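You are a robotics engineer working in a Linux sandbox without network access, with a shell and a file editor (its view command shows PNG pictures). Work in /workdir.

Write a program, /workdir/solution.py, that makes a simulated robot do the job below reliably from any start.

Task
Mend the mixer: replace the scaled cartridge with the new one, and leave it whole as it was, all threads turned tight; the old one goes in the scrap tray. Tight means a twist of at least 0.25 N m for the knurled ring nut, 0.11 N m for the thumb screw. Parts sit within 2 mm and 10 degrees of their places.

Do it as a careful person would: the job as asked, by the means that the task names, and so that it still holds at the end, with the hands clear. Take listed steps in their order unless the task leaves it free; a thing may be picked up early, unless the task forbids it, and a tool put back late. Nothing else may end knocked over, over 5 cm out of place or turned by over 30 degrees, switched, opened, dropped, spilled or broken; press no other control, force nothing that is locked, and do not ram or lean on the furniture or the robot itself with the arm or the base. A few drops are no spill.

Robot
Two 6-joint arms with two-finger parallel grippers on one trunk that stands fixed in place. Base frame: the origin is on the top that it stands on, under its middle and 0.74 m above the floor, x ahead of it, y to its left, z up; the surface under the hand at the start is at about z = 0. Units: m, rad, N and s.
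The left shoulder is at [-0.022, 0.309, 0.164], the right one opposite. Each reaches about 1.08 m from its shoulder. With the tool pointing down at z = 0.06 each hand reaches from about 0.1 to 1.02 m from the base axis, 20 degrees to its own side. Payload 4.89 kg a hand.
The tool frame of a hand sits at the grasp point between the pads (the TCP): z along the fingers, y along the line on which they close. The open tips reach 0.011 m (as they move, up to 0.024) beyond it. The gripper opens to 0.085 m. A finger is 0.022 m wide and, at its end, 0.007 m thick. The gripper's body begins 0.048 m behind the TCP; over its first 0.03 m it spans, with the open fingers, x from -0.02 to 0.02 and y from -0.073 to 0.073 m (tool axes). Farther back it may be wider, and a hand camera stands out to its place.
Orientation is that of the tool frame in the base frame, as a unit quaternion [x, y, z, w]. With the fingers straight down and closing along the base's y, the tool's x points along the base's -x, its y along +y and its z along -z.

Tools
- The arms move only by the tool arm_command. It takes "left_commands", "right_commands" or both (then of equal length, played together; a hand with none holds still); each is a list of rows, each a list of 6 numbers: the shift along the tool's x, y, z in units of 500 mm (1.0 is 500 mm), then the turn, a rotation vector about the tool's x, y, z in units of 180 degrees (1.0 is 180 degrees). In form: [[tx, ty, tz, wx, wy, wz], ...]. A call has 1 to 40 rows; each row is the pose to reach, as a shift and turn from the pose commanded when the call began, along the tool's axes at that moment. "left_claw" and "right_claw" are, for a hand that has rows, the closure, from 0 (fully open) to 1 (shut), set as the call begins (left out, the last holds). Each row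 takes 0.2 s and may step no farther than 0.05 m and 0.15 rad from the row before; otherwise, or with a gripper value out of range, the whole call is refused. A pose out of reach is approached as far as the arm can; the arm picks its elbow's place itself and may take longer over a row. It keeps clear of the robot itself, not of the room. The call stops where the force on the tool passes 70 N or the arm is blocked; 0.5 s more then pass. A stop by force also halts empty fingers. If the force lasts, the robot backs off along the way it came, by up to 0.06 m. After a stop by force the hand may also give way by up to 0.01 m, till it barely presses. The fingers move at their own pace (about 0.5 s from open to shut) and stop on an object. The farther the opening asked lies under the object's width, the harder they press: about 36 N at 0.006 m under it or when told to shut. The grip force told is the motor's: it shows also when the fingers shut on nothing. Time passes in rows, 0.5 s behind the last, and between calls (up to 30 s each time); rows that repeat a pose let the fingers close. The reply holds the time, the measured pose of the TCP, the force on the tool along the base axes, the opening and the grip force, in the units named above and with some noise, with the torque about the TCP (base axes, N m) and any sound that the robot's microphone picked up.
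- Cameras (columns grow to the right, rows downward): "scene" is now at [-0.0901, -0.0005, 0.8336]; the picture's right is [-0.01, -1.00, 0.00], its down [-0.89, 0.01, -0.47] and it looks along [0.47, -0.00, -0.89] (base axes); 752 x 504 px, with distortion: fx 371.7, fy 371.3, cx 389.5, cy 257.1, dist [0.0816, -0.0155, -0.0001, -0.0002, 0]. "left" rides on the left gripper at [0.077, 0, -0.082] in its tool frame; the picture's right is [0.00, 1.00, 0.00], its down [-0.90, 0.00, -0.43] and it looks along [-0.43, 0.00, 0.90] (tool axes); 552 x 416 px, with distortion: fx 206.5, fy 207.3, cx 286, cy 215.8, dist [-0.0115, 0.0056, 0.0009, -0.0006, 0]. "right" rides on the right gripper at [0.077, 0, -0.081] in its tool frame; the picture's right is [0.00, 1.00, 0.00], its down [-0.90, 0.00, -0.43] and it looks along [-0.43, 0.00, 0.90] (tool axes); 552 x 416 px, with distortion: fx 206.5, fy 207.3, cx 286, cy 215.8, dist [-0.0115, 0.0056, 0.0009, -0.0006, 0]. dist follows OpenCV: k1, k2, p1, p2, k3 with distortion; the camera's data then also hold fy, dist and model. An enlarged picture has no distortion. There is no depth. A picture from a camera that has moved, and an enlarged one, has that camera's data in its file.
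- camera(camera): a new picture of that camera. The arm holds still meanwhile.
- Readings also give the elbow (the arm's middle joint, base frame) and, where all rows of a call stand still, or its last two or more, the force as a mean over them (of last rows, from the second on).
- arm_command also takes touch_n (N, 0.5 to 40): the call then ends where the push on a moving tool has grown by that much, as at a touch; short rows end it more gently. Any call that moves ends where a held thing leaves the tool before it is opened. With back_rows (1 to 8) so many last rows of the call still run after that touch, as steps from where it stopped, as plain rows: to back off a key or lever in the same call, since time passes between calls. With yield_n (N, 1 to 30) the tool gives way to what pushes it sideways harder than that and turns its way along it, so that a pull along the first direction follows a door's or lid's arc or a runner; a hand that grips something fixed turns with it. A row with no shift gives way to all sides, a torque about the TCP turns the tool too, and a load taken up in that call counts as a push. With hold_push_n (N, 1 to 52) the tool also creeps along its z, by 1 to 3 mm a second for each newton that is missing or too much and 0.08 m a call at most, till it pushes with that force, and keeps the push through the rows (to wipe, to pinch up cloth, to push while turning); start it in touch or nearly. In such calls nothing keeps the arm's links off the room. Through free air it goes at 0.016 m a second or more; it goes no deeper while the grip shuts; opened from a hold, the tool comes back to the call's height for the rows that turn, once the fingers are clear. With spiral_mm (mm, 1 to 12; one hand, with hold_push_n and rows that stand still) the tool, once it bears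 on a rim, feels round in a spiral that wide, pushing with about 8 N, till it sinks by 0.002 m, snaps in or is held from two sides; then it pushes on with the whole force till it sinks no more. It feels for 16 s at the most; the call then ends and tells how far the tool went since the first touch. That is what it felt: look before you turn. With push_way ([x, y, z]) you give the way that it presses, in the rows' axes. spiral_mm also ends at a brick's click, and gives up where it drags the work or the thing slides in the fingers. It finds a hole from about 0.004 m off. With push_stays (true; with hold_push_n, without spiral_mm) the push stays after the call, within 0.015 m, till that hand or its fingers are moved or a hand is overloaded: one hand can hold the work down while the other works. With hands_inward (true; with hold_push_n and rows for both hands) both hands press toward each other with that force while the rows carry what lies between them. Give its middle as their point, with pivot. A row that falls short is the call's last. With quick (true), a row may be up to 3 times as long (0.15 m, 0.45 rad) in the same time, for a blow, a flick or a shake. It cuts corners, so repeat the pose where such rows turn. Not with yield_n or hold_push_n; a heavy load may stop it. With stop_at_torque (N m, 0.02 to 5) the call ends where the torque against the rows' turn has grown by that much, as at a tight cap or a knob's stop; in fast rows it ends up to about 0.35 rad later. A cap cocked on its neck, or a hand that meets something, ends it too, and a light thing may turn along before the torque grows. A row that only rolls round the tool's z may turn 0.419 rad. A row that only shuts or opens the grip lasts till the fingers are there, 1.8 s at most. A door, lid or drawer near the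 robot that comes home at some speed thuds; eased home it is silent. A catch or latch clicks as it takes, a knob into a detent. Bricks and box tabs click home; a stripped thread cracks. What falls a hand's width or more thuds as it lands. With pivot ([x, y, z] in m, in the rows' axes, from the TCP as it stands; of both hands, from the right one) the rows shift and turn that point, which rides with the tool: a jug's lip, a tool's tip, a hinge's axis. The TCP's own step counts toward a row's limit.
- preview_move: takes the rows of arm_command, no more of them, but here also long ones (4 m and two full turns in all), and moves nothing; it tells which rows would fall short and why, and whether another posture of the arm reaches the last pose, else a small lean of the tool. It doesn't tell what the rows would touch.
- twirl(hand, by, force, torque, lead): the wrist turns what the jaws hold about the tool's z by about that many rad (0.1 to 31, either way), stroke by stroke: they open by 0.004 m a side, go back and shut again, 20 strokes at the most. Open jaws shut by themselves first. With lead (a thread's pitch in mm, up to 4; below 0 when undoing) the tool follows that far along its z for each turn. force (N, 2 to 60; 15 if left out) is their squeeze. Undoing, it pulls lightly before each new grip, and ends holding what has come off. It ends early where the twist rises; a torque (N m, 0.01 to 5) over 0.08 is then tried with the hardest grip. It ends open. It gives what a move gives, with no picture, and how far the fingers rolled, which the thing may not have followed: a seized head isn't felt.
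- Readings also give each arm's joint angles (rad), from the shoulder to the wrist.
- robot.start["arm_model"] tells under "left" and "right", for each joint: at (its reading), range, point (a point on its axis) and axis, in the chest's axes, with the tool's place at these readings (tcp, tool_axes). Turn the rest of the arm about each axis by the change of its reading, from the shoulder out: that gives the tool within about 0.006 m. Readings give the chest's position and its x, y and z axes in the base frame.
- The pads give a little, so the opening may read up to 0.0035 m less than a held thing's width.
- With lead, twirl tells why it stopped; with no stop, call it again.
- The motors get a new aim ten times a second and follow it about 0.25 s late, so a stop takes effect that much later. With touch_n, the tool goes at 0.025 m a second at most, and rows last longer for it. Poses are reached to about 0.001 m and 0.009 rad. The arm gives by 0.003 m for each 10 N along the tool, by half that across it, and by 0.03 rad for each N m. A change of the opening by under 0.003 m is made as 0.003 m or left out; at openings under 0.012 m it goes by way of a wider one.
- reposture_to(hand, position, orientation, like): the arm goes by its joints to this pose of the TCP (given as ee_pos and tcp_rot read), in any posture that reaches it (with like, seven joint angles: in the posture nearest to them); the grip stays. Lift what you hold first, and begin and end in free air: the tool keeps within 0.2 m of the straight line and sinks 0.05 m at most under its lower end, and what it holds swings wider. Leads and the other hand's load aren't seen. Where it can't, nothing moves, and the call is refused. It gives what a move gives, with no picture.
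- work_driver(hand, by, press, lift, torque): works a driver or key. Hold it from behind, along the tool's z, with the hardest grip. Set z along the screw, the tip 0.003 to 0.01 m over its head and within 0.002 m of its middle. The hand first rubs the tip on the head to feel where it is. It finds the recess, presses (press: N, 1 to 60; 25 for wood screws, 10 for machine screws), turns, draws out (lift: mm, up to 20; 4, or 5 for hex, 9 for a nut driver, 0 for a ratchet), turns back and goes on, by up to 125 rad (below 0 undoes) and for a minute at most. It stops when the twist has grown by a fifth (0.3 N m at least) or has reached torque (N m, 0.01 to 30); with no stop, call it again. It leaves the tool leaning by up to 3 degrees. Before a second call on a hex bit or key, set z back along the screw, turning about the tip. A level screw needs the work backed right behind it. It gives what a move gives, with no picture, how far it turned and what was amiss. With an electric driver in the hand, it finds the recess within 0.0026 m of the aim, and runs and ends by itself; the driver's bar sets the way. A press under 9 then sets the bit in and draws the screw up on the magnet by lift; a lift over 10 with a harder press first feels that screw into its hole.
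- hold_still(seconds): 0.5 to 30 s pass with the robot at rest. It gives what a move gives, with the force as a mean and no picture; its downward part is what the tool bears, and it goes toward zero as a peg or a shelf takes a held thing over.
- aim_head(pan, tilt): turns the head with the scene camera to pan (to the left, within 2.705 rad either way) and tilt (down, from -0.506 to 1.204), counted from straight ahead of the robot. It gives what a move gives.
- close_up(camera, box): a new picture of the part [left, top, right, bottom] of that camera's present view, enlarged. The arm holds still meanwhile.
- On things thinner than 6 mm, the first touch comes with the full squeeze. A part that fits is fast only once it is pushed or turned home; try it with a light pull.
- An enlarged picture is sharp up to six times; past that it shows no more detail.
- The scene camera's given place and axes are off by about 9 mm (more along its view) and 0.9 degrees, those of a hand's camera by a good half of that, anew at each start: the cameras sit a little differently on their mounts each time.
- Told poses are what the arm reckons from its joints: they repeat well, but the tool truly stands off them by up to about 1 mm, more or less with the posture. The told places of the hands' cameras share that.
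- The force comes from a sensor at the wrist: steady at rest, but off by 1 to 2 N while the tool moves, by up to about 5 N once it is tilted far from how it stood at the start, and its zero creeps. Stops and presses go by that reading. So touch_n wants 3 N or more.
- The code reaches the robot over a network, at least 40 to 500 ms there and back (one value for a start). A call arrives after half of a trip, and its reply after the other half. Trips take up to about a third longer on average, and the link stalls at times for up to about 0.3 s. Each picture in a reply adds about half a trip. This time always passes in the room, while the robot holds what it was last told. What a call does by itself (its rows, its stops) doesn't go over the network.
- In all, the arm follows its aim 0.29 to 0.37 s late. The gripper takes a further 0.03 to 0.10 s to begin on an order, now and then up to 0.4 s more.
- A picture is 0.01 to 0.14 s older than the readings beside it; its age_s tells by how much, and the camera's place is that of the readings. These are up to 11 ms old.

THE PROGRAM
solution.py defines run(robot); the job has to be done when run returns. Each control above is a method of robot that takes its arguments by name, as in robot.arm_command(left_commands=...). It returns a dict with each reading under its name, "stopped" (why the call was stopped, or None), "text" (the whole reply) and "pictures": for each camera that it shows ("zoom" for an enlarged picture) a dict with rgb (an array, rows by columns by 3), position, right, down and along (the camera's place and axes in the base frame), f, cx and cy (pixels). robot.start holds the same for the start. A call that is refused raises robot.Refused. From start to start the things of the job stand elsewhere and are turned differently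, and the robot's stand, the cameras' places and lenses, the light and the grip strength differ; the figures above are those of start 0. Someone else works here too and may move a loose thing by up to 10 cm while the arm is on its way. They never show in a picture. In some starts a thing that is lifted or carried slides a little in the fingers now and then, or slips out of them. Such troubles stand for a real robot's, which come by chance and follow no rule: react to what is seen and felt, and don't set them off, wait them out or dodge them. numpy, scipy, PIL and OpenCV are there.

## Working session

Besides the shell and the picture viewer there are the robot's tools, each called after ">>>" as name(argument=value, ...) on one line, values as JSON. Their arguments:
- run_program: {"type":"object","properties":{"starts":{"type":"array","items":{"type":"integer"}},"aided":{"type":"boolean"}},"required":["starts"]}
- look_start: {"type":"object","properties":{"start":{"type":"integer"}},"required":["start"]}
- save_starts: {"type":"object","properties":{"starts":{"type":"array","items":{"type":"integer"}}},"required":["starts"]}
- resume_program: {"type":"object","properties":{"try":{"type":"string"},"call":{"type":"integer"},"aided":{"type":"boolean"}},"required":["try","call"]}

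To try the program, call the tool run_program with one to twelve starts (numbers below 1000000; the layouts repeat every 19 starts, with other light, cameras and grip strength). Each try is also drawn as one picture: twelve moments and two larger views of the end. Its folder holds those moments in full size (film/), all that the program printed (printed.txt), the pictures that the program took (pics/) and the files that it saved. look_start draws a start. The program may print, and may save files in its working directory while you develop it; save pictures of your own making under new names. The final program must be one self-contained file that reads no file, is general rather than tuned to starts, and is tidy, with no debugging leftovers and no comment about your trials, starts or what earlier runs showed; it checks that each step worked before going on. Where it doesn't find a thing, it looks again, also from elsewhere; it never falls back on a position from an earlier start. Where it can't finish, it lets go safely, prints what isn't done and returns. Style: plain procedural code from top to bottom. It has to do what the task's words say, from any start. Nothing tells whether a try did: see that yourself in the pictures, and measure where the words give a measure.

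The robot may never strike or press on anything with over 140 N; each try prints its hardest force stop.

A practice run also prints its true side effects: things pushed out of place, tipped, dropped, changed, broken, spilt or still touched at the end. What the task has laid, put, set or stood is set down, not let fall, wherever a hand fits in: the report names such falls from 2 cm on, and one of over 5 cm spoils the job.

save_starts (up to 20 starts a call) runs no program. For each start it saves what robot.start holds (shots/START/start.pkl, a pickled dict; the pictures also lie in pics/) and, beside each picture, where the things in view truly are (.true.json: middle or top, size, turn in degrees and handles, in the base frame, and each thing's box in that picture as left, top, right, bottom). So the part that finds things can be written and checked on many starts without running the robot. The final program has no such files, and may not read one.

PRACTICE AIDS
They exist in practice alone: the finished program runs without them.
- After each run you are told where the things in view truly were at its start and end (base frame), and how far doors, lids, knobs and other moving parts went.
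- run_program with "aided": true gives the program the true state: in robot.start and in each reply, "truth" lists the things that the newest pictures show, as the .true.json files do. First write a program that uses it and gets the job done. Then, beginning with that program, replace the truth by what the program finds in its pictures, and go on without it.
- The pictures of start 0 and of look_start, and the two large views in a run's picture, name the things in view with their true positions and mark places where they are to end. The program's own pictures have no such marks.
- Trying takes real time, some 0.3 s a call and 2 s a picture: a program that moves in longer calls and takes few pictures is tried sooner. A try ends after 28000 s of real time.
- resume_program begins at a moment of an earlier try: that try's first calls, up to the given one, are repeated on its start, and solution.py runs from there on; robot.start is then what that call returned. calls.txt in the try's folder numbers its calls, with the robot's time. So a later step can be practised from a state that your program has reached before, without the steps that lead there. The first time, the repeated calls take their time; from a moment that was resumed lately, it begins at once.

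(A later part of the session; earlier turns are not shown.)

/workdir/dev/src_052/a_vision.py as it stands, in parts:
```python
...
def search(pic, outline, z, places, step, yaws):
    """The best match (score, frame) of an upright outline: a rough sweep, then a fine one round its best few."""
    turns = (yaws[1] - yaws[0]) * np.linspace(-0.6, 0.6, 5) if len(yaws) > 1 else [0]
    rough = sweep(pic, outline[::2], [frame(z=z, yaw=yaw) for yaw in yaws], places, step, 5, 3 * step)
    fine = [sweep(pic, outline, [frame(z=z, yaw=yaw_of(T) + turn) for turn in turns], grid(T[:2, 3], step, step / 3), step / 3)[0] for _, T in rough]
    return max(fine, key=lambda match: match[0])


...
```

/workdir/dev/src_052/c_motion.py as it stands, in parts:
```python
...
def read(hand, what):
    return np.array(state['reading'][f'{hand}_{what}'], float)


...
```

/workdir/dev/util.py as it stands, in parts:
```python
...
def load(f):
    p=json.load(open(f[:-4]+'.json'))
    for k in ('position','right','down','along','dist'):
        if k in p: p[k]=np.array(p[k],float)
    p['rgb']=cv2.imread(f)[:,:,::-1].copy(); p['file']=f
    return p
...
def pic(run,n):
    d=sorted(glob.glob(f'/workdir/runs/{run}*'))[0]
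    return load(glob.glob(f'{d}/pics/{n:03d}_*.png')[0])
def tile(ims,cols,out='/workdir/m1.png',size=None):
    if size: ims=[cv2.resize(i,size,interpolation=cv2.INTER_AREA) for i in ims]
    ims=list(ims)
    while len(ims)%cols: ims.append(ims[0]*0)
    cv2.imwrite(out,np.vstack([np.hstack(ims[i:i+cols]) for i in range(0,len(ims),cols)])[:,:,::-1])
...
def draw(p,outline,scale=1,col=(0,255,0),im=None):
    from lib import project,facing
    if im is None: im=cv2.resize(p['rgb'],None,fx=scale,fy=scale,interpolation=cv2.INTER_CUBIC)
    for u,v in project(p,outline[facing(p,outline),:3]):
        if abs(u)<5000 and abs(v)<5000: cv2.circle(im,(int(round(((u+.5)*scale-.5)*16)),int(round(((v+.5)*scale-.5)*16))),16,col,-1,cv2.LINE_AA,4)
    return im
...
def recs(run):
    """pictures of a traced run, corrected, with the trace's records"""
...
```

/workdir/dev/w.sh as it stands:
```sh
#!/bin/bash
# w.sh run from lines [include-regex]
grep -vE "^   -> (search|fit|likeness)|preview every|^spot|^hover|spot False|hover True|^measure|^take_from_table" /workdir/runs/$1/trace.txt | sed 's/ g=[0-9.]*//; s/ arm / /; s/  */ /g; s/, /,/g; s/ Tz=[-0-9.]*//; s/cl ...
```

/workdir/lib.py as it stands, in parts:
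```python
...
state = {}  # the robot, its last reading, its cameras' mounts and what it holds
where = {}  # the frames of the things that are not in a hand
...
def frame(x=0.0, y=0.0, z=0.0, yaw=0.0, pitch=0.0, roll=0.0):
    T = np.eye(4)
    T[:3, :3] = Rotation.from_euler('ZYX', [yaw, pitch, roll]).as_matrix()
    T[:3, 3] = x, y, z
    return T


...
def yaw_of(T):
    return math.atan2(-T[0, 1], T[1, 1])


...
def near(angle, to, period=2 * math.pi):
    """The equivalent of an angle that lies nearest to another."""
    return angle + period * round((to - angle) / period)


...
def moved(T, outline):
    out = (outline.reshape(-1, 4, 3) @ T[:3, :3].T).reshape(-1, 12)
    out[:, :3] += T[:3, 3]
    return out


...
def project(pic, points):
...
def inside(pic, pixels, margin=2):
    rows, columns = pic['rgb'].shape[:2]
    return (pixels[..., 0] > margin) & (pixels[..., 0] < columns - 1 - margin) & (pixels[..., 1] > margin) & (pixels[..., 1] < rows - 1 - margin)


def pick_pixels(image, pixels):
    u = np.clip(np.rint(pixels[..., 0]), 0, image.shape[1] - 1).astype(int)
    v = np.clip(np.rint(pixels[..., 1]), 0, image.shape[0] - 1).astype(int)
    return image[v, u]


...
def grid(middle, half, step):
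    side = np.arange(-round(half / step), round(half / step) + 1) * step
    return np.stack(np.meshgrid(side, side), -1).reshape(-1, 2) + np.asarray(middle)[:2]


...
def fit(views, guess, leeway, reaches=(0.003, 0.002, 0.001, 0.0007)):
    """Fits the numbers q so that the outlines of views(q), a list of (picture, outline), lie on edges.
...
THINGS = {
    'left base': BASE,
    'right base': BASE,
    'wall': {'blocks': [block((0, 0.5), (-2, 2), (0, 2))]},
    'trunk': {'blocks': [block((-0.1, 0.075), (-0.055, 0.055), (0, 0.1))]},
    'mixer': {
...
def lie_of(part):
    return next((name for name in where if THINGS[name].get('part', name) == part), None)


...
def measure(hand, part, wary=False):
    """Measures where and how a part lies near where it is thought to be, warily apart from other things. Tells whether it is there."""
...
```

View /workdir/m1.png

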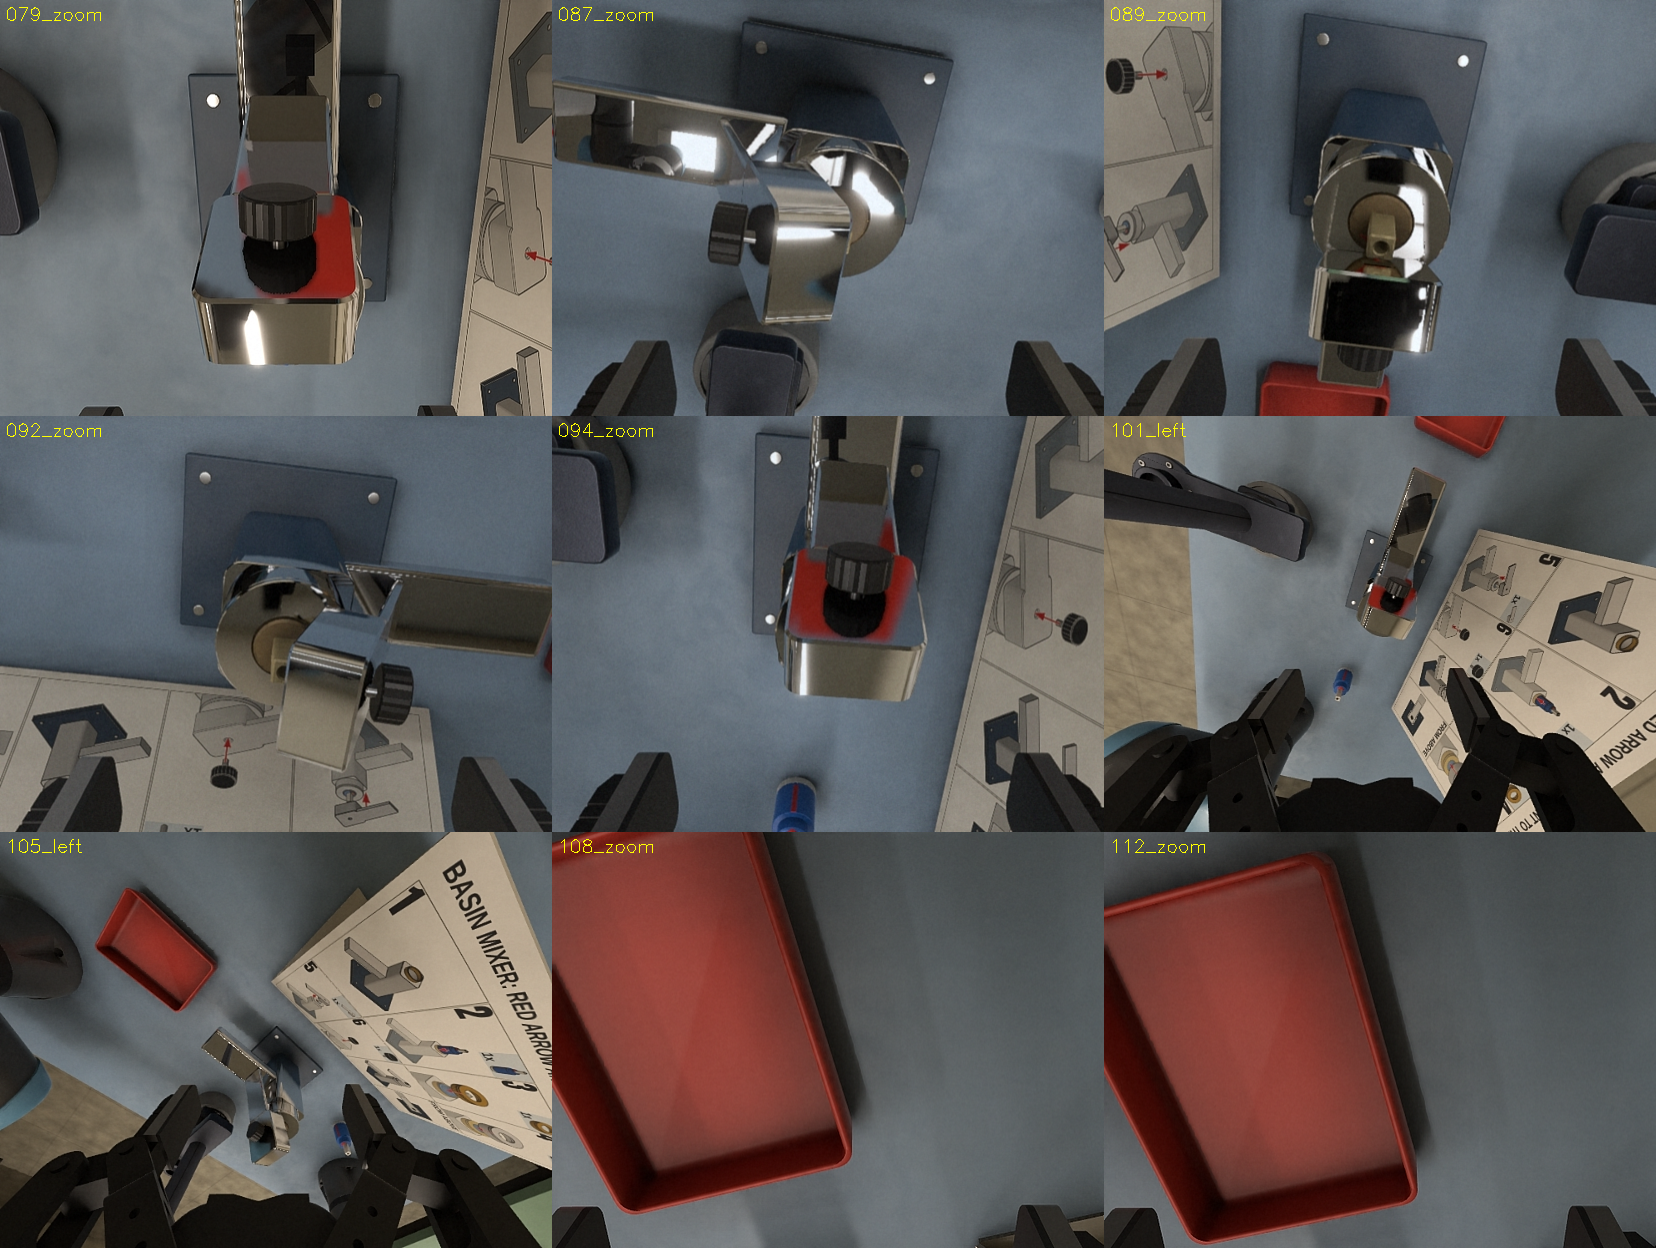

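```bash
cd /workdir; cat dev/util.py; cat runs/052_start175/pics/112_zoom.json; python3 - <<'E'
import pickle,glob,numpy as np,math
for f in sorted(glob.glob('/workdir/runs/0[45]*/data.pkl')):
    D=pickle.load(open(f,'rb'))
    out=[]
    for d in D:
        if d.get('truth') and d['caller'] and d['caller'][0]=='measure_on_mixer':
            t={x['name']:x for x in d['truth']}
            c=t.get('new cartridge'); l=t.get('mixer lever')
            out.append(f"{d['caller'][2][:5]}:c{c['yaw'] if c and c['centre'][2]>.14 else '-'},l{l['yaw'] if l and l['centre'][2]>.17 else '-'}")
    if out: print(f.split('/')[-2],' '.join(out[-5:]))
E
```

```text
import json,glob,cv2,numpy as np,sys
def load(f):
    p=json.load(open(f[:-4]+'.json'))
    for k in ('position','right','down','along','dist'):
        if k in p: p[k]=np.array(p[k],float)
    p['rgb']=cv2.imread(f)[:,:,::-1].copy(); p['file']=f
    return p
def pics(run,kind='*'):
    d=sorted(glob.glob(f'/workdir/runs/{run}*'))[0]
    return [load(f) for f in sorted(glob.glob(f'{d}/pics/*_{kind}.png'))]
def pic(run,n):
    d=sorted(glob.glob(f'/workdir/runs/{run}*'))[0]
    return load(glob.glob(f'{d}/pics/{n:03d}_*.png')[0])
def tile(ims,cols,out='/workdir/m1.png',size=None):
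    if size: ims=[cv2.resize(i,size,interpolation=cv2.INTER_AREA) for i in ims]
    ims=list(ims)
    while len(ims)%cols: ims.append(ims[0]*0)
    cv2.imwrite(out,np.vstack([np.hstack(ims[i:i+cols]) for i in range(0,len(ims),cols)])[:,:,::-1])
sys.path.insert(0,'/workdir')
def draw(p,outline,scale=1,col=(0,255,0),im=None):
    from lib import project,facing
    if im is None: im=cv2.resize(p['rgb'],None,fx=scale,fy=scale,interpolation=cv2.INTER_CUBIC)
    for u,v in project(p,outline[facing(p,outline),:3]):
        if abs(u)<5000 and abs(v)<5000: cv2.circle(im,(int(round(((u+.5)*scale-.5)*16)),int(round(((v+.5)*scale-.5)*16))),16,col,-1,cv2.LINE_AA,4)
    return im
import pickle
def recs(run):
    """pictures of a traced run, corrected, with the trace's records"""
    from lib import corrected
    d=sorted(glob.glob(f'/workdir/runs/{run}*'))[0]
    D=pickle.load(open(d+'/data.pkl','rb'))
    F=[f for f in sorted(glob.glob(d+'/pics/*.png')) if not f.split('/')[-1].startswith('000')]
    assert len(F)==len(D),(len(F),len(D))
    for r,f in zip(D,F):
        p=load(f); r['raw']=p; r['pic']=corrected(p,r['fixes'].get(r['camera'],np.zeros(6)))
        if 'seen' in r: r['pic']=dict(r['seen'],rgb=p['rgb'])
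        r['true']={t['name']:t for t in r['truth'] or []}
    return D
{"position": [0.2856, 0.335, 0.2415], "right": [0.971, -0.2393, -0.0007], "down": [-0.2151, -0.8741, 0.4355], "along": [-0.1048, -0.4228, -0.9002], "f": 572.9, "cx": 300.9, "cy": 275.0, "age_s": 0.081}040_start129 ring :c-89.0,l- shrou:c-89.0,l- lever:c-89.0,l-89.0 thumb:c-89.0,l-89.0 thumb:c-89.0,l-89.0
041_start125 ring :c-91.0,l- shrou:c-91.0,l- lever:c-91.0,l-91.0 thumb:c-91.0,l-91.0 thumb:c-91.0,l-91.0
042_start140 new c:c-91.0,l- ring :c-90.0,l-
043_start130 ring :c-89.0,l- ring :c-89.0,l- ring :c-89.0,l-
044_start133 thumb:c-90.0,l-90.0 thumb:c-90.0,l-90.0
045_start130 ring :c-89.0,l- shrou:c-89.0,l- lever:c-89.0,l-89.0 thumb:c-89.0,l-89.0 thumb:c-89.0,l-89.0
046_start140 ring :c-,l-
049_start147 new c:c-89.0,l- ring :c-89.0,l- shrou:c-89.0,l-
049_start148 new c:c-90.0,l- ring :c-90.0,l- shrou:c-90.0,l- lever:c-90.0,l-90.0 thumb:c-90.0,l-90.0
049_start149 ring :c-89.0,l- shrou:c-89.0,l- lever:c-89.0,l-90.0 thumb:c-89.0,l-90.0 thumb:c-89.0,l-89.0
049_start150 ring :c-93.0,l- shrou:c-93.0,l- lever:c-93.0,l-93.0 thumb:c-93.0,l-93.0 thumb:c-93.0,l-93.0
049_start151 ring :c-,l- ring :c-,l- ring :c-,l- ring :c-,l- ring :c-,l-
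049_start152 ring :c-93.0,l- shrou:c-93.0,l- lever:c-93.0,l-93.0 thumb:c-93.0,l-93.0 thumb:c-93.0,l-93.0
049_start153 ring :c-90.0,l- shrou:c-90.0,l- lever:c-90.0,l-90.0 thumb:c-90.0,l-90.0 thumb:c-90.0,l-90.0
049_start154 ring :c-90.0,l- shrou:c-90.0,l- lever:c-90.0,l-90.0 thumb:c-90.0,l-90.0 thumb:c-90.0,l-90.0
049_start155 ring :c-91.0,l- shrou:c-91.0,l- lever:c-91.0,l-91.0 thumb:c-91.0,l-91.0 thumb:c-91.0,l-91.0
049_start156 shrou:c-,l- new c:c-90.0,l- ring :c-90.0,l- shrou:c-90.0,l-
049_start157 shrou:c-,l- ring :c-,l-
049_start158 ring :c-,l- old c:c-,l-
050_start147 old c:c-,l- new c:c-88.0,l- ring :c-88.0,l- shrou:c-88.0,l-
050_start151 shrou:c-90.0,l- lever:c-90.0,l- lever:c-90.0,l-91.0 thumb:c-90.0,l-91.0 thumb:c-90.0,l-91.0
050_start157 ring :c-89.0,l- shrou:c-89.0,l- lever:c-89.0,l-90.0 thumb:c-89.0,l-90.0 thumb:c-89.0,l-89.0
050_start158 ring :c-90.0,l- shrou:c-90.0,l- lever:c-90.0,l-90.0 thumb:c-90.0,l-90.0 thumb:c-90.0,l-90.0
050_start159 shrou:c-90.0,l- shrou:c-90.0,l- lever:c-90.0,l-90.0 thumb:c-90.0,l-90.0 thumb:c-90.0,l-90.0
050_start160 ring :c-91.0,l- shrou:c-91.0,l- lever:c-91.0,l-91.0 thumb:c-91.0,l-91.0 thumb:c-91.0,l-91.0
050_start161 ring :c-90.0,l- shrou:c-90.0,l- lever:c-90.0,l-90.0 thumb:c-90.0,l-90.0 thumb:c-90.0,l-90.0
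050_start162 ring :c-89.0,l- shrou:c-89.0,l- lever:c-89.0,l-89.0 thumb:c-89.0,l-89.0 thumb:c-89.0,l-89.0
050_start163 shrou:c-90.0,l- lever:c-90.0,l- lever:c-90.0,l-90.0 thumb:c-90.0,l-90.0 thumb:c-90.0,l-90.0
050_start164 ring :c-90.0,l- shrou:c-90.0,l- lever:c-90.0,l-90.0 thumb:c-90.0,l-90.0 thumb:c-90.0,l-90.0
050_start165 ring :c-90.0,l- shrou:c-90.0,l- lever:c-90.0,l-90.0 thumb:c-90.0,l-90.0 thumb:c-90.0,l-90.0
050_start166 ring :c-89.0,l- shrou:c-89.0,l- lever:c-89.0,l-90.0 thumb:c-89.0,l-90.0 thumb:c-89.0,l-89.0
```

```bash
cd /workdir; dev/w.sh 049_start150 'STEP fit the new' 400 'measure|slide_on|check_|DROP|SETB|STEP|close_up|hold_push|spiral' 220 | awk '/STEP fit the shroud/{exit}{print}' | tail -32; echo; dev/w.sh 049_start152 'STEP fit the new' 400 'measure|slide_on|check_|DROP|SETB|STEP|close_up|hold_push|spiral' 220 | awk '/STEP fit the shroud/{exit}{print}' | tail -40
```

```text
STEP fit the new cartridge
 #138 close_up left new cartridge:[ 152 -219 42]y-136t0
 -> measure True new cartridge <[ 151.9 -219.5 0. ] yaw 43.2 tilt 0.0>
 #141 close_up left new cartridge:[ 152 -219 42]y-136t0
 -> measure True new cartridge <[ 151.8 -219. 0. ] yaw 42.7 tilt 0.0>
DROP new cartridge <[ 152.2 -218.7 8.2] yaw 42.7 tilt 0.1> [('take_from_table','left','new cartridge')]
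 SETBACK in take_from_table the new cartridge slipped out of the fingers
 #158 close_up left new cartridge:[ 152 -219 42]y-134t0
 -> measure True new cartridge <[ 151.5 -220. 0. ] yaw 45.4 tilt 0.0>
 #161 close_up left new cartridge:[ 152 -219 42]y-134t0
 -> measure True new cartridge <[ 151.2 -220.2 0. ] yaw 46.2 tilt 0.0>
slide_on left new cartridge
 #167 close_up left new cartridge:[295 -80 223]y-94t1
 -> measure_in_hand None <[ 0.8 -0.1 78.4] yaw -16.5 tilt 0.3> world <[295.1 -81.2 181.1] yaw 89.3 tilt 0.7>
 #170 t=434.2 hold_push_n=15 push_way=[-0.010821787625668983,-0.005561946681338467,0.9999259740909318] n=6 p=[295.3 -80.4 190.1] y=73.3 F=[-1.8,-2.0,13.0] w=0.0255 
check_seated new cartridge
 #174 close_up left new cartridge:[295 -80 153]y-93t0
 -> measure_on_mixer (<[294.8 -80.7 111.4] yaw 89.2 tilt 0.3>,0.6278) 
STEP fit the ring nut and turn it tight
 #177 close_up left ring nut:[448 101 7]y71t0
 -> measure True ring nut <[447.2 100.3 0.1] yaw -0.8 tilt 0.0>
slide_on left ring nut
 #184 close_up left ring nut:[296 -80 212]y-166t0
 -> measure_in_hand None <[ 0.2 -0.1 24.5] yaw -16.3 tilt 0.2> world <[295.9 -81.4 206.5] yaw 126.0 tilt 0.4>
 #186 t=471.2 hold_push_n=6 push_way=[0.00345851087889808,0.0049055614376037,0.9999819869225056] n=6 p=[295.2 -80.9 181.5] y=109.6 F=[-1.7,1.5,6.7] w=0.0508 
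check_seated ring nut
 #208 close_up left ring nut:[295 -80 158]y173t0
 -> measure_on_mixer (<[294.5 -80.2 152.3] yaw 89.6 tilt 0.3>,0.6085) 

STEP fit the new cartridge
 #136 close_up left new cartridge:[ 233 -302 42]y-6t0
 -> measure True new cartridge <[ 232.7 -301.8 0. ] yaw 173.2 tilt 0.0>
 #139 close_up left new cartridge:[ 233 -302 42]y-6t0
 -> measure True new cartridge <[ 232.6 -301.9 0. ] yaw 174.1 tilt 0.0>
slide_on left new cartridge
DROP new cartridge <[ 242.1 -237.6 176.1] yaw 143.4 tilt 0.2> [('slide_on','left','new cartridge')]
 SETBACK in slide_on the new cartridge slipped out of the fingers
 #152 close_up left new cartridge:[ 243 -239 42]y-22t0
 -> measure True new cartridge <[ 242.5 -238.9 0.1] yaw 156.8 tilt 0.0>
 #155 close_up left new cartridge:[ 243 -239 42]y-22t0
 -> measure True new cartridge <[ 242.4 -239.2 0. ] yaw 157.7 tilt 0.0>
slide_on left new cartridge
 #161 close_up left new cartridge:[ 246 -130 223]y-95t0
 -> measure_in_hand None <[ 0. 0.1 77.6] yaw -63.4 tilt 0.6> world <[ 244.6 -129.9 181. ] yaw 87.4 tilt 0.0>
 #163 t=355.4 hold_push_n=8 push_way=[-0.012137828499717236,-0.0007373820738221367,0.9999260619600773] n=6 p=[ 245.1 -129.9 221.9] y=25.9 F=[-0.9,-1.2,-0.1] w=0.0256 
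 #164 t=357.4 hold_push_n=8 push_way=[-0.009741953146700824,-0.0022381512870369076,0.9999500412659144] n=6 p=[ 245.3 -130.1 208.6] y=25.9 F=[-3.6,-0.4,0.3] w=0.0256 
 #165 t=359.4 hold_push_n=8 push_way=[-0.013638407353749313,-0.00313333666383574,0.999902083229255] n=6 p=[ 245.1 -129.9 195.8] y=25.9 F=[-4.3,-0.1,0.6] w=0.0256 
 #166 t=361.4 hold_push_n=8 push_way=[-0.011690215289802432,-0.0026857520255546105,0.9999280602136009] n=6 p=[ 244.9 -129.9 188.7] y=26.0 F=[-2.5,-0.2,3.6] w=0.0256 
 #167 t=363.4 hold_push_n=15 push_way=[-0.011245444484248572,-0.004651079014307471,0.9999259509795483] n=6 p=[ 244.7 -130. 188.6] y=26.0 F=[-5.1,2.1,15.4] w=0.0256 
check_seated new cartridge
 #171 close_up left new cartridge:[ 245 -130 153]y-93t0
 -> measure_on_mixer (<[ 244.6 -129.8 110.7] yaw 89.2 tilt 0.5>,0.5778) 
STEP fit the ring nut and turn it tight
 #174 close_up left ring nut:[562 139 7]y-5t0
 -> measure True ring nut <[560.9 139.7 0.1] yaw -1.2 tilt 0.0>
slide_on left ring nut
 #181 close_up left ring nut:[ 245 -130 212]y131t0
 -> measure_in_hand None <[ 0.2 0.1 23.4] yaw -32.9 tilt 0.1> world <[ 245. -130.2 205.9] yaw 135.3 tilt 0.3>
 #183 t=397.1 hold_push_n=6 push_way=[-0.005618898040579155,-0.0006314266645885539,0.9999840145148207] n=6 p=[ 244.5 -130.3 179.8] y=102.8 F=[-1.1,0.6,5.7] w=0.05 
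check_seated ring nut
 #205 close_up left ring nut:[ 245 -130 158]y119t0
 -> measure_on_mixer (<[ 244.4 -129.6 151.9] yaw 89.7 tilt 0.4>,0.5818) 
```

```bash
cd /workdir; ls -d runs/0[2-5]* | wc -l; cat > dev/e50.py <<'E'
import sys; sys.path.insert(0,'/workdir/dev')
from util import *
import lib; from lib import *
import os
rows=[];ims=[]
for d in sorted(glob.glob('/workdir/runs/0[3-5]*')):
    if not os.path.exists(d+'/data.pkl'): continue
    D=pickle.load(open(d+'/data.pkl','rb'))
    if not any(r.get('truth') for r in D): continue
    try: R=recs(d.split('/')[-1])
    except AssertionError: continue
    for r in R:
        if not r['caller'] or 'new cartridge' not in r['true']: continue
        t=r['true']['new cartridge']; pic=r['pic']; edges=THINGS['new cartridge']['edges']
        if r['caller'][0]=='measure_in_hand' and r['held']['name']=='new cartridge':
            T=r['tools'][r['held']['hand']]@r['held']['grasp']; kind='hand'
        elif r['caller'][0]=='measure_on_mixer' and r['caller'][2]=='new cartridge' and abs(t['centre'][2]-.153)<.002:
            T=r['where']['mixer']@frame(z=0.111); kind='mix'
        else: continue
        rows.append(dict(run=d.split('/')[-1],n=r['n'],kind=kind,pic=pic,T=T,true=t['yaw']+180))
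pickle.dump(rows,open('/workdir/dev/yawset.pkl','wb'))
for r in rows:
    out=[]
    for turn in (0.05,0.1,0.3,1.0):
        T=r['T']; edges=THINGS['new cartridge']['edges']
        q,s=fit(lambda q:[(r['pic'],moved(T@frame(*q),edges))],[0]*6,[.001,.001,.002,turn,.01,.01],(0.002,0.0015,0.001,0.0007))
        out.append(near(math.degrees(yaw_of(T@frame(*q)))-r['true'],0,360))
    print(r['run'],r['n'],r['kind'],f"prior {near(math.degrees(yaw_of(T))-r['true'],0,360):5.1f}",np.round(out,1))
E
python3 dev/e50.py
```

```text
131
030_start102 161 hand prior  -0.7 [-0.7 -0.7 -0.6 -0.6]
030_start102 168 mix prior  -0.6 [-0.5 -0.5 -0.5 -0.6]
030_start105 168 hand prior  -0.7 [-0.6 -0.4 -0.2 -0.1]
030_start105 178 mix prior  -1.6 [-1.6 -1.6 -1.5 -1.7]
034_start111 143 hand prior   0.2 [-0.  -0.4 -0.8 -0.8]
034_start111 153 mix prior   0.2 [ 0.1 -0.  -0.2 -0.2]
034_start112 130 hand prior  -0.8 [-0.4  0.3  1.3  1.6]
034_start112 137 mix prior   0.3 [0.3 0.2 0.2 0.1]
034_start113 134 hand prior   1.2 [1.1 0.9 1.8 1.4]
034_start113 144 mix prior   0.2 [0.3 0.3 0.4 0.2]
034_start114 131 hand prior  -0.5 [-0.6 -0.9 -2.6 -3.1]
034_start114 138 mix prior   0.3 [ 0.2  0.1  0.  -0.1]
034_start115 131 hand prior  -1.1 [-1.  -0.9  0.3  0.3]
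034_start115 138 mix prior   0.1 [0.1 0.1 0.2 0.1]
034_start116 131 hand prior  -1.0 [-0.9 -0.9 -0.8 -0.8]
034_start116 138 mix prior  -1.1 [-1.  -0.9 -0.8 -0.8]
034_start117 131 hand prior   0.1 [0.3 0.8 1.4 1.5]
034_start117 143 mix prior   0.2 [0.3 0.4 0.9 0.9]
034_start118 140 hand prior   0.2 [  0.1  -0.3  -3.4 -10.3]
034_start118 147 mix prior   0.0 [ 0.   0.  -0.2 -0.2]
034_start119 131 hand prior  -1.1 [-1.1 -1.  -0.7 -0.7]
034_start119 138 mix prior  -1.1 [-1.  -1.  -1.  -1.1]
034_start120 142 hand prior  -0.6 [-0.7 -0.8 -1.2 -1.4]
034_start120 149 mix prior  -0.7 [-0.5 -0.3 -0.1 -0.1]
034_start121 140 hand prior   1.1 [1.1 1.1 1.  1.1]
034_start121 150 mix prior   1.1 [1.  0.9 0.7 0.7]
034_start122 140 hand prior  -0.9 [-1.  -1.1 -1.2 -1.2]
034_start122 147 mix prior  -1.0 [-0.9 -0.8 -0.7 -0.7]
035_start123 193 hand prior  -0.4 [-0.3 -0.1  0.2  0.2]
035_start123 204 mix prior  -0.1 [-0.1  0.   0.2  0.2]
035_start124 160 hand prior   2.0 [1.7 1.1 0.6 0.4]
035_start124 167 mix prior   1.1 [ 0.8  0.5  0.2 -0. ]
035_start125 172 hand prior   0.2 [-0.1 -0.6 -1.6 -1.2]
035_start125 178 mix prior   0.1 [0.3 0.5 0.8 0.7]
035_start126 184 hand prior   0.6 [ 0.4  0.  -0.5 -0.6]
035_start126 191 mix prior   0.3 [ 0.2 -0.  -0.3 -0.5]
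035_start130 159 hand prior  -0.7 [-0.6 -0.5 -0.4 -0.4]
035_start130 166 mix prior  -0.8 [-0.6 -0.3 -0.1 -0.1]
035_start131 131 hand prior   1.4 [1.5 1.7 1.5 1.5]
035_start131 142 mix prior   1.5 [1.2 1.  0.7 0.6]
035_start132 153 hand prior  -0.2 [-0.1  0.   2.4  3.3]
035_start132 164 mix prior   0.1 [ 0.1  0.1 -0.  -0. ]
035_start133 160 hand prior   2.1 [1.6 1.  0.5 0.4]
035_start133 169 mix prior   0.4 [0.5 0.5 0.6 0.5]
035_start134 209 hand prior   0.3 [0.5 0.6 0.8 0.9]
035_start134 216 mix prior   0.4 [0.4 0.4 0.3 0.3]
040_start129 97 hand prior   0.2 [-0.1 -0.7 -2.1 -2.5]
040_start129 108 mix prior  -0.8 [-0.5 -0.1  0.7  0.8]
041_start125 131 hand prior  -0.7 [-0.7 -0.5 -0.2  0. ]
041_start125 138 mix prior   1.1 [ 0.8  0.4 -0.1 -0.3]
042_start140 81 hand prior   1.3 [1.2 1.  0.8 0.8]
042_start140 88 mix prior   1.2 [1.1 0.8 0.4 0.3]
049_start147 213 hand prior  -0.3 [-0.4 -0.7 -1.7 -2.2]
049_start147 220 mix prior  -1.1 [-0.8 -0.5 -0.2 -0.3]
049_start148 175 hand prior   0.2 [0.3 0.4 0.6 0.7]
049_start148 182 mix prior   0.4 [0.4 0.3 0.2 0.1]
049_start149 179 hand prior  -2.4 [-2.1 -1.6 -0.   0.3]
049_start149 186 mix prior  -1.4 [-1.  -0.5  0.1  0.4]
049_start150 167 hand prior   3.6 [3.4 2.9 2.2 1.9]
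049_start150 174 mix prior   2.6 [2.1 1.3 0.3 0.1]
049_start152 161 hand prior   4.8 [4.  2.5 0.6 0.3]
049_start152 171 mix prior   2.7 [ 2.1  1.2 -0.2 -0.7]
049_start153 205 hand prior   0.2 [ 0.1 -0.  -0.3 -0.6]
049_start153 212 mix prior   0.2 [ 0.1 -0.  -0.2 -0.3]
049_start154 184 hand prior  -0.6 [-0.6 -0.6 -0.8 -0.8]
049_start154 191 mix prior  -0.4 [-0.3 -0.3 -0.3 -0.3]
049_start155 203 hand prior   0.7 [ 0.5  0.2 -0.1 -0.1]
049_start155 213 mix prior   0.8 [ 0.3 -0.2 -0.7 -0.8]
049_start156 176 hand prior  -0.4 [-0.3 -0.2 -0.1 -0.1]
049_start156 183 mix prior  -0.2 [-0.2 -0.3 -0.3 -0.5]
049_start158 197 hand prior  89.9 [90.1 90.5 92.1 92.9]
049_start158 210 hand prior  92.7 [92.3 91.5 90.4 90.2]
049_start158 222 hand prior  94.3 [94.4 94.9 96.1 96.1]
049_start158 240 hand prior  95.5 [94.9 93.1 90.3 89.7]
050_start147 210 hand prior  -3.1 [-2.5 -1.4 -0.3 -0.1]
050_start147 217 mix prior  -2.0 [-1.9 -1.7 -1.5 -1.6]
050_start151 216 hand prior   0.3 [0.6 0.9 1.2 1.4]
050_start151 223 mix prior   0.3 [0.4 0.4 0.5 0.5]
050_start157 176 hand prior  -1.4 [-1.3 -1.1 -1.  -0.9]
050_start157 185 mix prior  -1.6 [-1.6 -1.6 -1.7 -1.8]
050_start158 195 hand prior  -1.1 [-0.6  0.2  1.3  1.5]
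050_start158 202 mix prior  -0.0 [-0.1 -0.1 -1.2 -1.4]
050_start159 158 hand prior   0.9 [  0.6   0.1  -1.2 -10.4]
050_start159 169 mix prior   0.1 [0.1 0.1 0.2 0.3]
050_start160 162 hand prior   0.4 [ 0.3  0.3 -0.   0.1]
050_start160 172 mix prior   0.7 [ 0.5  0.2 -0.  -0.2]
050_start161 240 hand prior   0.1 [ 0.1 -0.  -0.1 -0.1]
050_start161 247 mix prior  -0.0 [-0.1 -0.1 -0.1 -0.2]
050_start162 149 hand prior  -0.2 [-0.1 -0.   0.1  0.1]
050_start162 158 mix prior  -0.9 [-0.9 -0.9 -1.  -1.1]
050_start163 216 hand prior  -0.1 [-0.   0.1  0.4  0.5]
050_start163 225 mix prior  -0.1 [-0.1 -0.1 -0.2 -0.2]
050_start164 165 hand prior  -1.0 [-0.7 -0.4 -0.  -0. ]
050_start164 173 mix prior  -0.2 [-0.3 -0.4 -0.7 -1.1]
050_start165 148 hand prior  -0.5 [-0.4 -0.2  0.   0.1]
050_start165 155 mix prior   0.6 [0.6 0.6 0.6 0.5]
050_start166 156 hand prior  -0.5 [-0.5 -0.6 -0.2 -0.1]
050_start166 163 mix prior  -1.3 [-1.1 -1.  -0.8 -0.6]
```

```bash
cd /workdir; cat > dev/e51.py <<'E'
import sys; sys.path.insert(0,'/workdir/dev')
from util import *
import lib; from lib import *
run='052_start175'
def setup():
    where.clear()
    where.update({'mixer':frame(.195,-.03,0,math.pi/2),'scrap tray':frame(.21,.26,0,math.pi/2),'new cartridge':frame(.177,-.254),'wall':frame(0.6),'trunk':frame(),
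      'leaflet':frame(.427,-.105,0,0),'left base':frame(-.022,.309),'right base':frame(-.022,-.309)})
    state.update(lost={})
p=pic(run,10); px=project(p,np.insert(grid((0.25,0),0.25,0.02),2,0,1)); table=np.median(pick_pixels(p['rgb'],px[inside(p,px)]),0)+4
ims=[]
for n,part in ((108,'lever'),(112,'lever'),(123,'shroud'),(127,'shroud'),(130,'shroud'),(137,'shroud'),(140,'shroud')):
    setup(); p=dict(pic(run,n),table=table)
    ray=p['along']+p['right']*(p['rgb'].shape[1]/2-p['cx'])/p['f']+p['down']*(p['rgb'].shape[0]/2-p['cy'])/p['f']
    mid=p['position']+ray*(0.02-p['position'][2])/ray[2]
    for dx,dy in ((0,0),(-.006,0)):
        setup(); where['scrap tray'][:2,3]+=dx,dy
        where[part]=frame(*(mid[:2]-THINGS[part]['edges'][:,:2].mean(0)))
        lib.close_up=lambda *a: dict(p)
        L=lib.likeness; sc=[]
        def lk(*a): sc.append(round(L(*a),2)); return L(*a)
        lib.likeness=lk; ok=measure('left',part,True); lib.likeness=L
        print(n,part,np.round(mid,3),ok,lie_of(part),np.array(sc))
    im=draw(p,moved(where[lie_of(part)],THINGS[lie_of(part)]['edges'])) if ok else p['rgb']
    ims.append(cv2.resize(im,(552,416)))
tile(ims,3)
E
python3 dev/e51.py
```

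```text
108 lever [0.259 0.241 0.02 ] False None [0.33 0.18 0.19 0.18 0.01]
108 lever [0.259 0.241 0.02 ] False None [0.25 0.1  0.15 0.28 0.24]
112 lever [0.257 0.263 0.02 ] False None [0.07 0.06 0.11 0.19 0.1 ]
112 lever [0.257 0.263 0.02 ] False None [0.1  0.05 0.08 0.29 0.09]
123 shroud [0.259 0.015 0.02 ] False None [ 0.12  0.24  0.18  0.11  0.09  0.11  0.15 -0.1  -0.05  0.13 -0.01 -0.
  0.12  0.14  0.1   0.17]
123 shroud [0.259 0.015 0.02 ] False None [ 0.12  0.24  0.18  0.11  0.09  0.11  0.15 -0.1  -0.05  0.13 -0.01 -0.
  0.12  0.14  0.1   0.17]
127 shroud [0.281 0.035 0.02 ] False None [ 0.03 -0.02  0.05]
127 shroud [0.281 0.035 0.02 ] False None [ 0.03 -0.02  0.05]
130 shroud [0.259 0.036 0.02 ] True shroud askew [0.13 0.33 0.17 0.12 0.14 0.16 0.17 0.21 0.37 0.35 0.33 0.13 0.14 0.17
 0.14 0.18]
130 shroud [0.259 0.036 0.02 ] True shroud askew [0.13 0.33 0.17 0.12 0.14 0.16 0.17 0.21 0.37 0.35 0.33 0.13 0.14 0.17
 0.14 0.18]
137 shroud [0.159 0.224 0.02 ] False None [ 0.1  -0.17  0.14  0.09  0.11  0.09  0.08  0.04  0.16 -0.13 -0.04  0.12
  0.11  0.09  0.1   0.08]
137 shroud [0.159 0.224 0.02 ] False None [ 0.04 -0.02  0.05]
140 shroud [0.154 0.258 0.02 ] False None [0.02 0.01 0.07]
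140 shroud [0.154 0.258 0.02 ] False None [0.01 0.01 0.02]
```

View /workdir/m1.png

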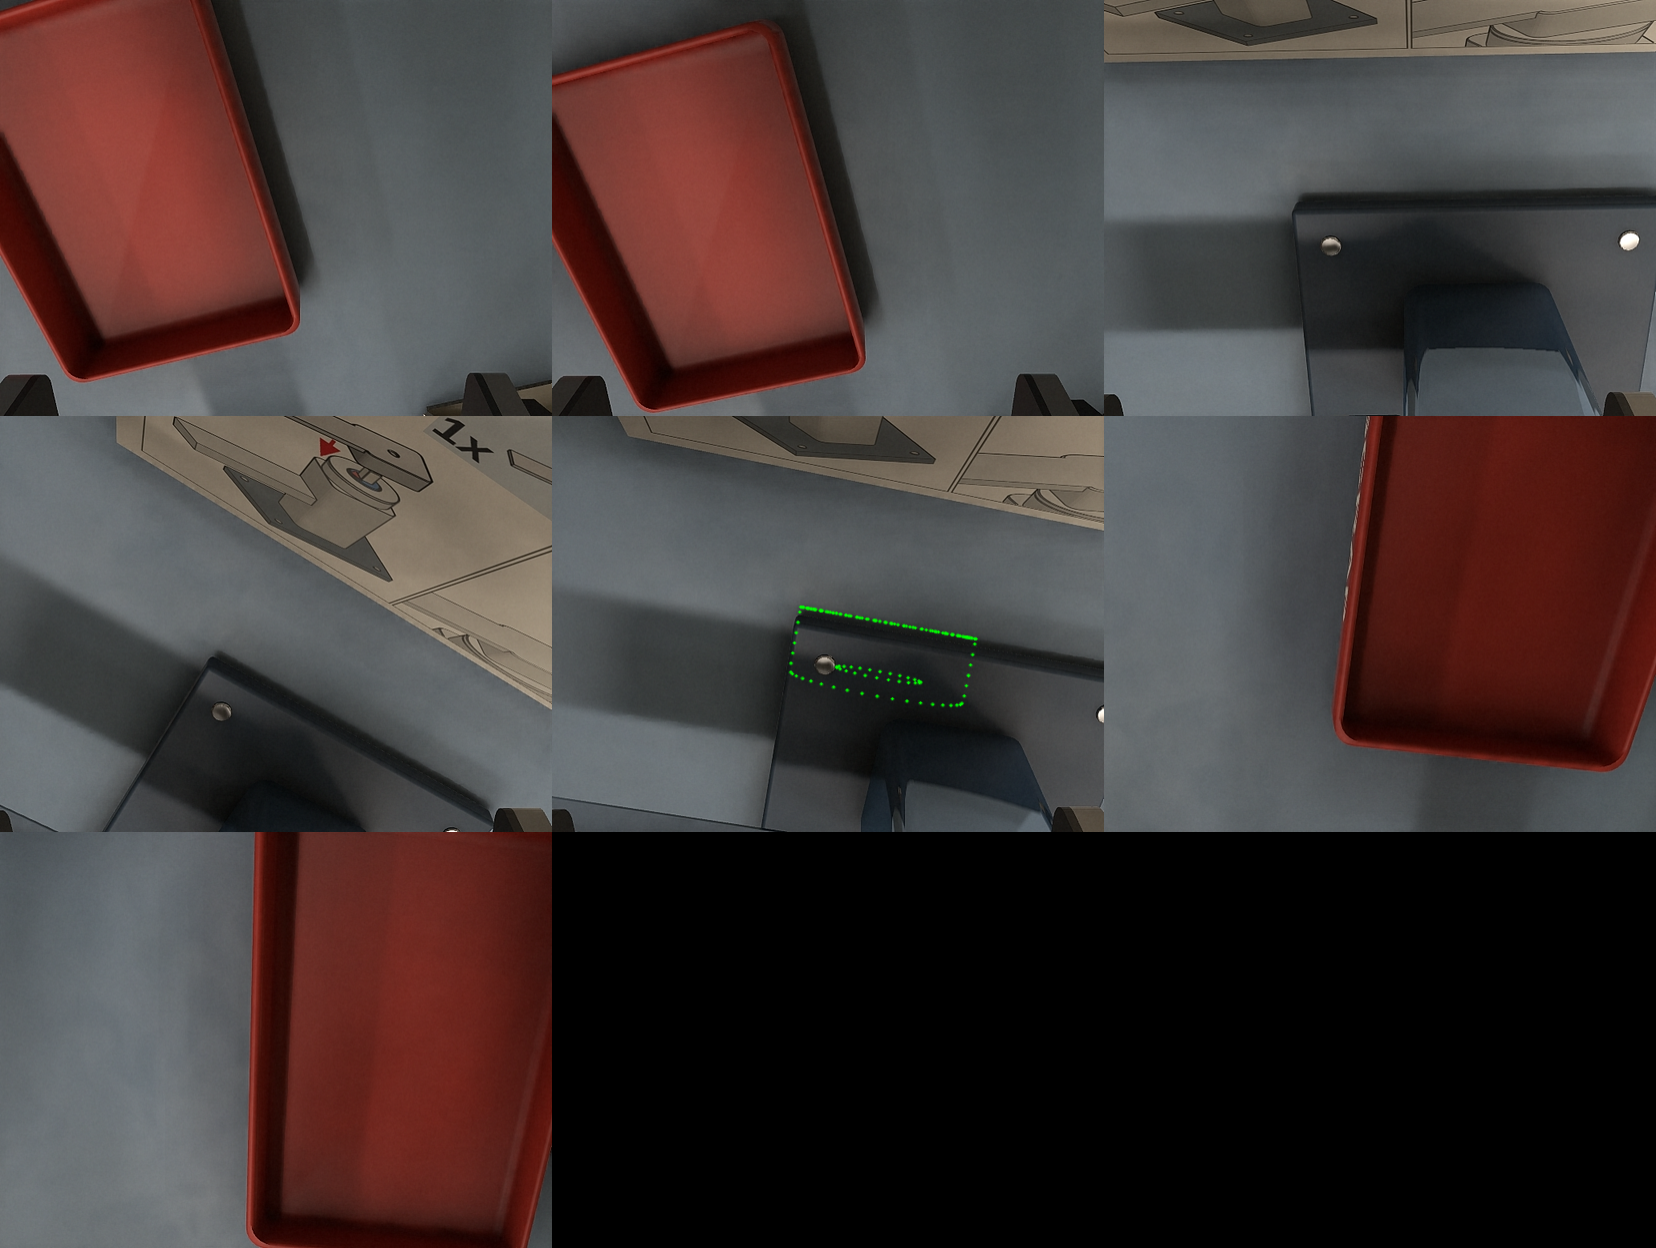

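```bash
cd /workdir; python3 - <<'E'
import glob,re
for f in sorted(glob.glob('runs/0[2-5]*/trace.txt')):
    L=open(f).read().split('\n'); seen=-10
    for i,l in enumerate(L):
        if 'SETBACK' in l and 'slipped' in l:
            if i-seen>3 and not any('DROP' in x for x in L[max(0,i-4):i]):
                prev=[x for x in L[:i] if x.startswith('  #') and ' arm ' in x][-2:]
                ps=[re.search(r'p=\[(.*?)\]',x).group(1).split() for x in prev]
                ts=[re.search(r't=([\d.]+)',x).group(1) for x in prev]
                print(f.split('/')[1],l.strip()[11:60],'|',ps[0],'->',ps[1],round(float(ts[1])-float(ts[0]),1),re.search(r'n=\d+',prev[1]).group(0),re.search(r'row \d+',prev[1]+' row 0').group(0))
            seen=i
E
```

```text
026_start13 set_down the lever slipped out of the fingers | ['244.2', '-80.2', '237.8'] -> ['194.2', '-135.7', '267.1'] 3.7 n=18 row 6
026_start7 take_from_table the new cartridge slipped out of  | ['399.1', '43.4', '77.6'] -> ['399.3', '43.3', '102.1'] 1.4 n=3 row 3
028_start16 take_from_table the new cartridge slipped out of  | ['285.1', '-379.7', '78.1'] -> ['285.', '-380.', '102.9'] 1.6 n=3 row 3
030_start103 set_down the old cartridge slipped out of the fin | ['294.5', '-79.4', '250.5'] -> ['344.5', '116.', '247.1'] 4.7 n=22 row 12
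031_start108 set_down the shroud fake slipped out of the finge | ['420.2', '259.9', '49.4'] -> ['419.3', '260.6', '69.4'] 3.7 n=12 row 10
032_start107 set_down the shroud fake slipped out of the finge | ['379.4', '306.2', '47.6'] -> ['400.1', '289.4', '149.5'] 6.9 n=40 row 29
034_start111 take_from_mixer the old cartridge slipped out of  | ['244.9', '-130.8', '200.5'] -> ['244.8', '-130.5', '251.2'] 1.8 n=4 row 4
034_start113 slide_on the ring nut slipped out of the fingers | ['99.6', '-180.3', '48.5'] -> ['200.6', '-70.4', '240.4'] 6.3 n=26 row 22
035_start123 slide_on the new cartridge slipped out of the fin | ['437.1', '-289.8', '102.4'] -> ['431.6', '-286.7', '187.2'] 2.3 n=26 row 5
035_start126 slide_on the ring nut slipped out of the fingers | ['480.6', '359.3', '48.3'] -> ['487.4', '267.2', '321.9'] 3.8 n=27 row 10
035_start127 set_down the ring nut slipped out of the fingers | ['243.9', '-79.5', '243.1'] -> ['560.6', '260.2', '206.4'] 9.0 n=24 row 19
035_start130 take_from_mixer the ring nut slipped out of the f | ['244.7', '-130.3', '194.8'] -> ['244.6', '-130.', '242.2'] 1.6 n=4 row 4
035_start130 slide_on the ring nut slipped out of the fingers | ['559.4', '119.7', '48.7'] -> ['550.', '105.1', '300.6'] 4.0 n=29 row 8
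035_start133 slide_on the ring nut slipped out of the fingers | ['402.1', '36.7', '48.7'] -> ['402.4', '36.9', '56.1'] 1.4 n=22 row 1
036_start139 slide_on the ring nut slipped out of the fingers | ['388.9', '25.5', '181.1'] -> ['342.7', '-33.9', '260.3'] 1.9 n=14 row 7
036_start140 set_down the shroud slipped out of the fingers | ['295.1', '20.', '237.3'] -> ['224.7', '-72.2', '219.9'] 6.1 n=24 row 16
036_start145 set_down the ring nut slipped out of the fingers | ['517.3', '260.3', '321.'] -> ['520.1', '299.', '231.4'] 1.6 n=10 row 4
049_start149 set_down the ring nut slipped out of the fingers | ['519.1', '72.7', '337.5'] -> ['558.', '136.', '255.5'] 1.9 n=12 row 5
049_start150 set_down the ring nut slipped out of the fingers | ['295.2', '-80.6', '243.2'] -> ['441.6', '148.7', '134.8'] 6.7 n=20 row 12
049_start153 take_from_table the new cartridge slipped out of  | ['335.8', '-361.3', '77.5'] -> ['336.', '-361.2', '102.8'] 1.3 n=3 row 0
049_start153 slide_on the new cartridge slipped out of the fin | ['600.2', '82.1', '102.6'] -> ['600.1', '82.1', '208.1'] 1.4 n=20 row 3
050_start161 take_from_mixer the ring nut slipped out of the f | ['295.9', '-179.7', '194.8'] -> ['295.5', '-179.7', '243.'] 1.9 n=4 row 4
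051_start103 set_down the lever slipped out of the fingers | ['294.6', '-79.8', '238.'] -> ['179.9', '59.2', '173.4'] 3.8 n=13 row 9
051_start103 slide_on the new cartridge slipped out of the fin | ['200.4', '-242.', '102.9'] -> ['205.2', '-235.8', '188.2'] 1.6 n=26 row 5
051_start103 slide_on the thumb screw on edge slipped out of t | ['114.5', '-162.8', '52.9'] -> ['349.2', '-147.2', '258.4'] 4.8 n=27 row 18
051_start105 set_down the ring nut slipped out of the fingers | ['195.', '-130.1', '243.1'] -> ['39.4', '-180.', '68.5'] 7.1 n=17 row 17
```

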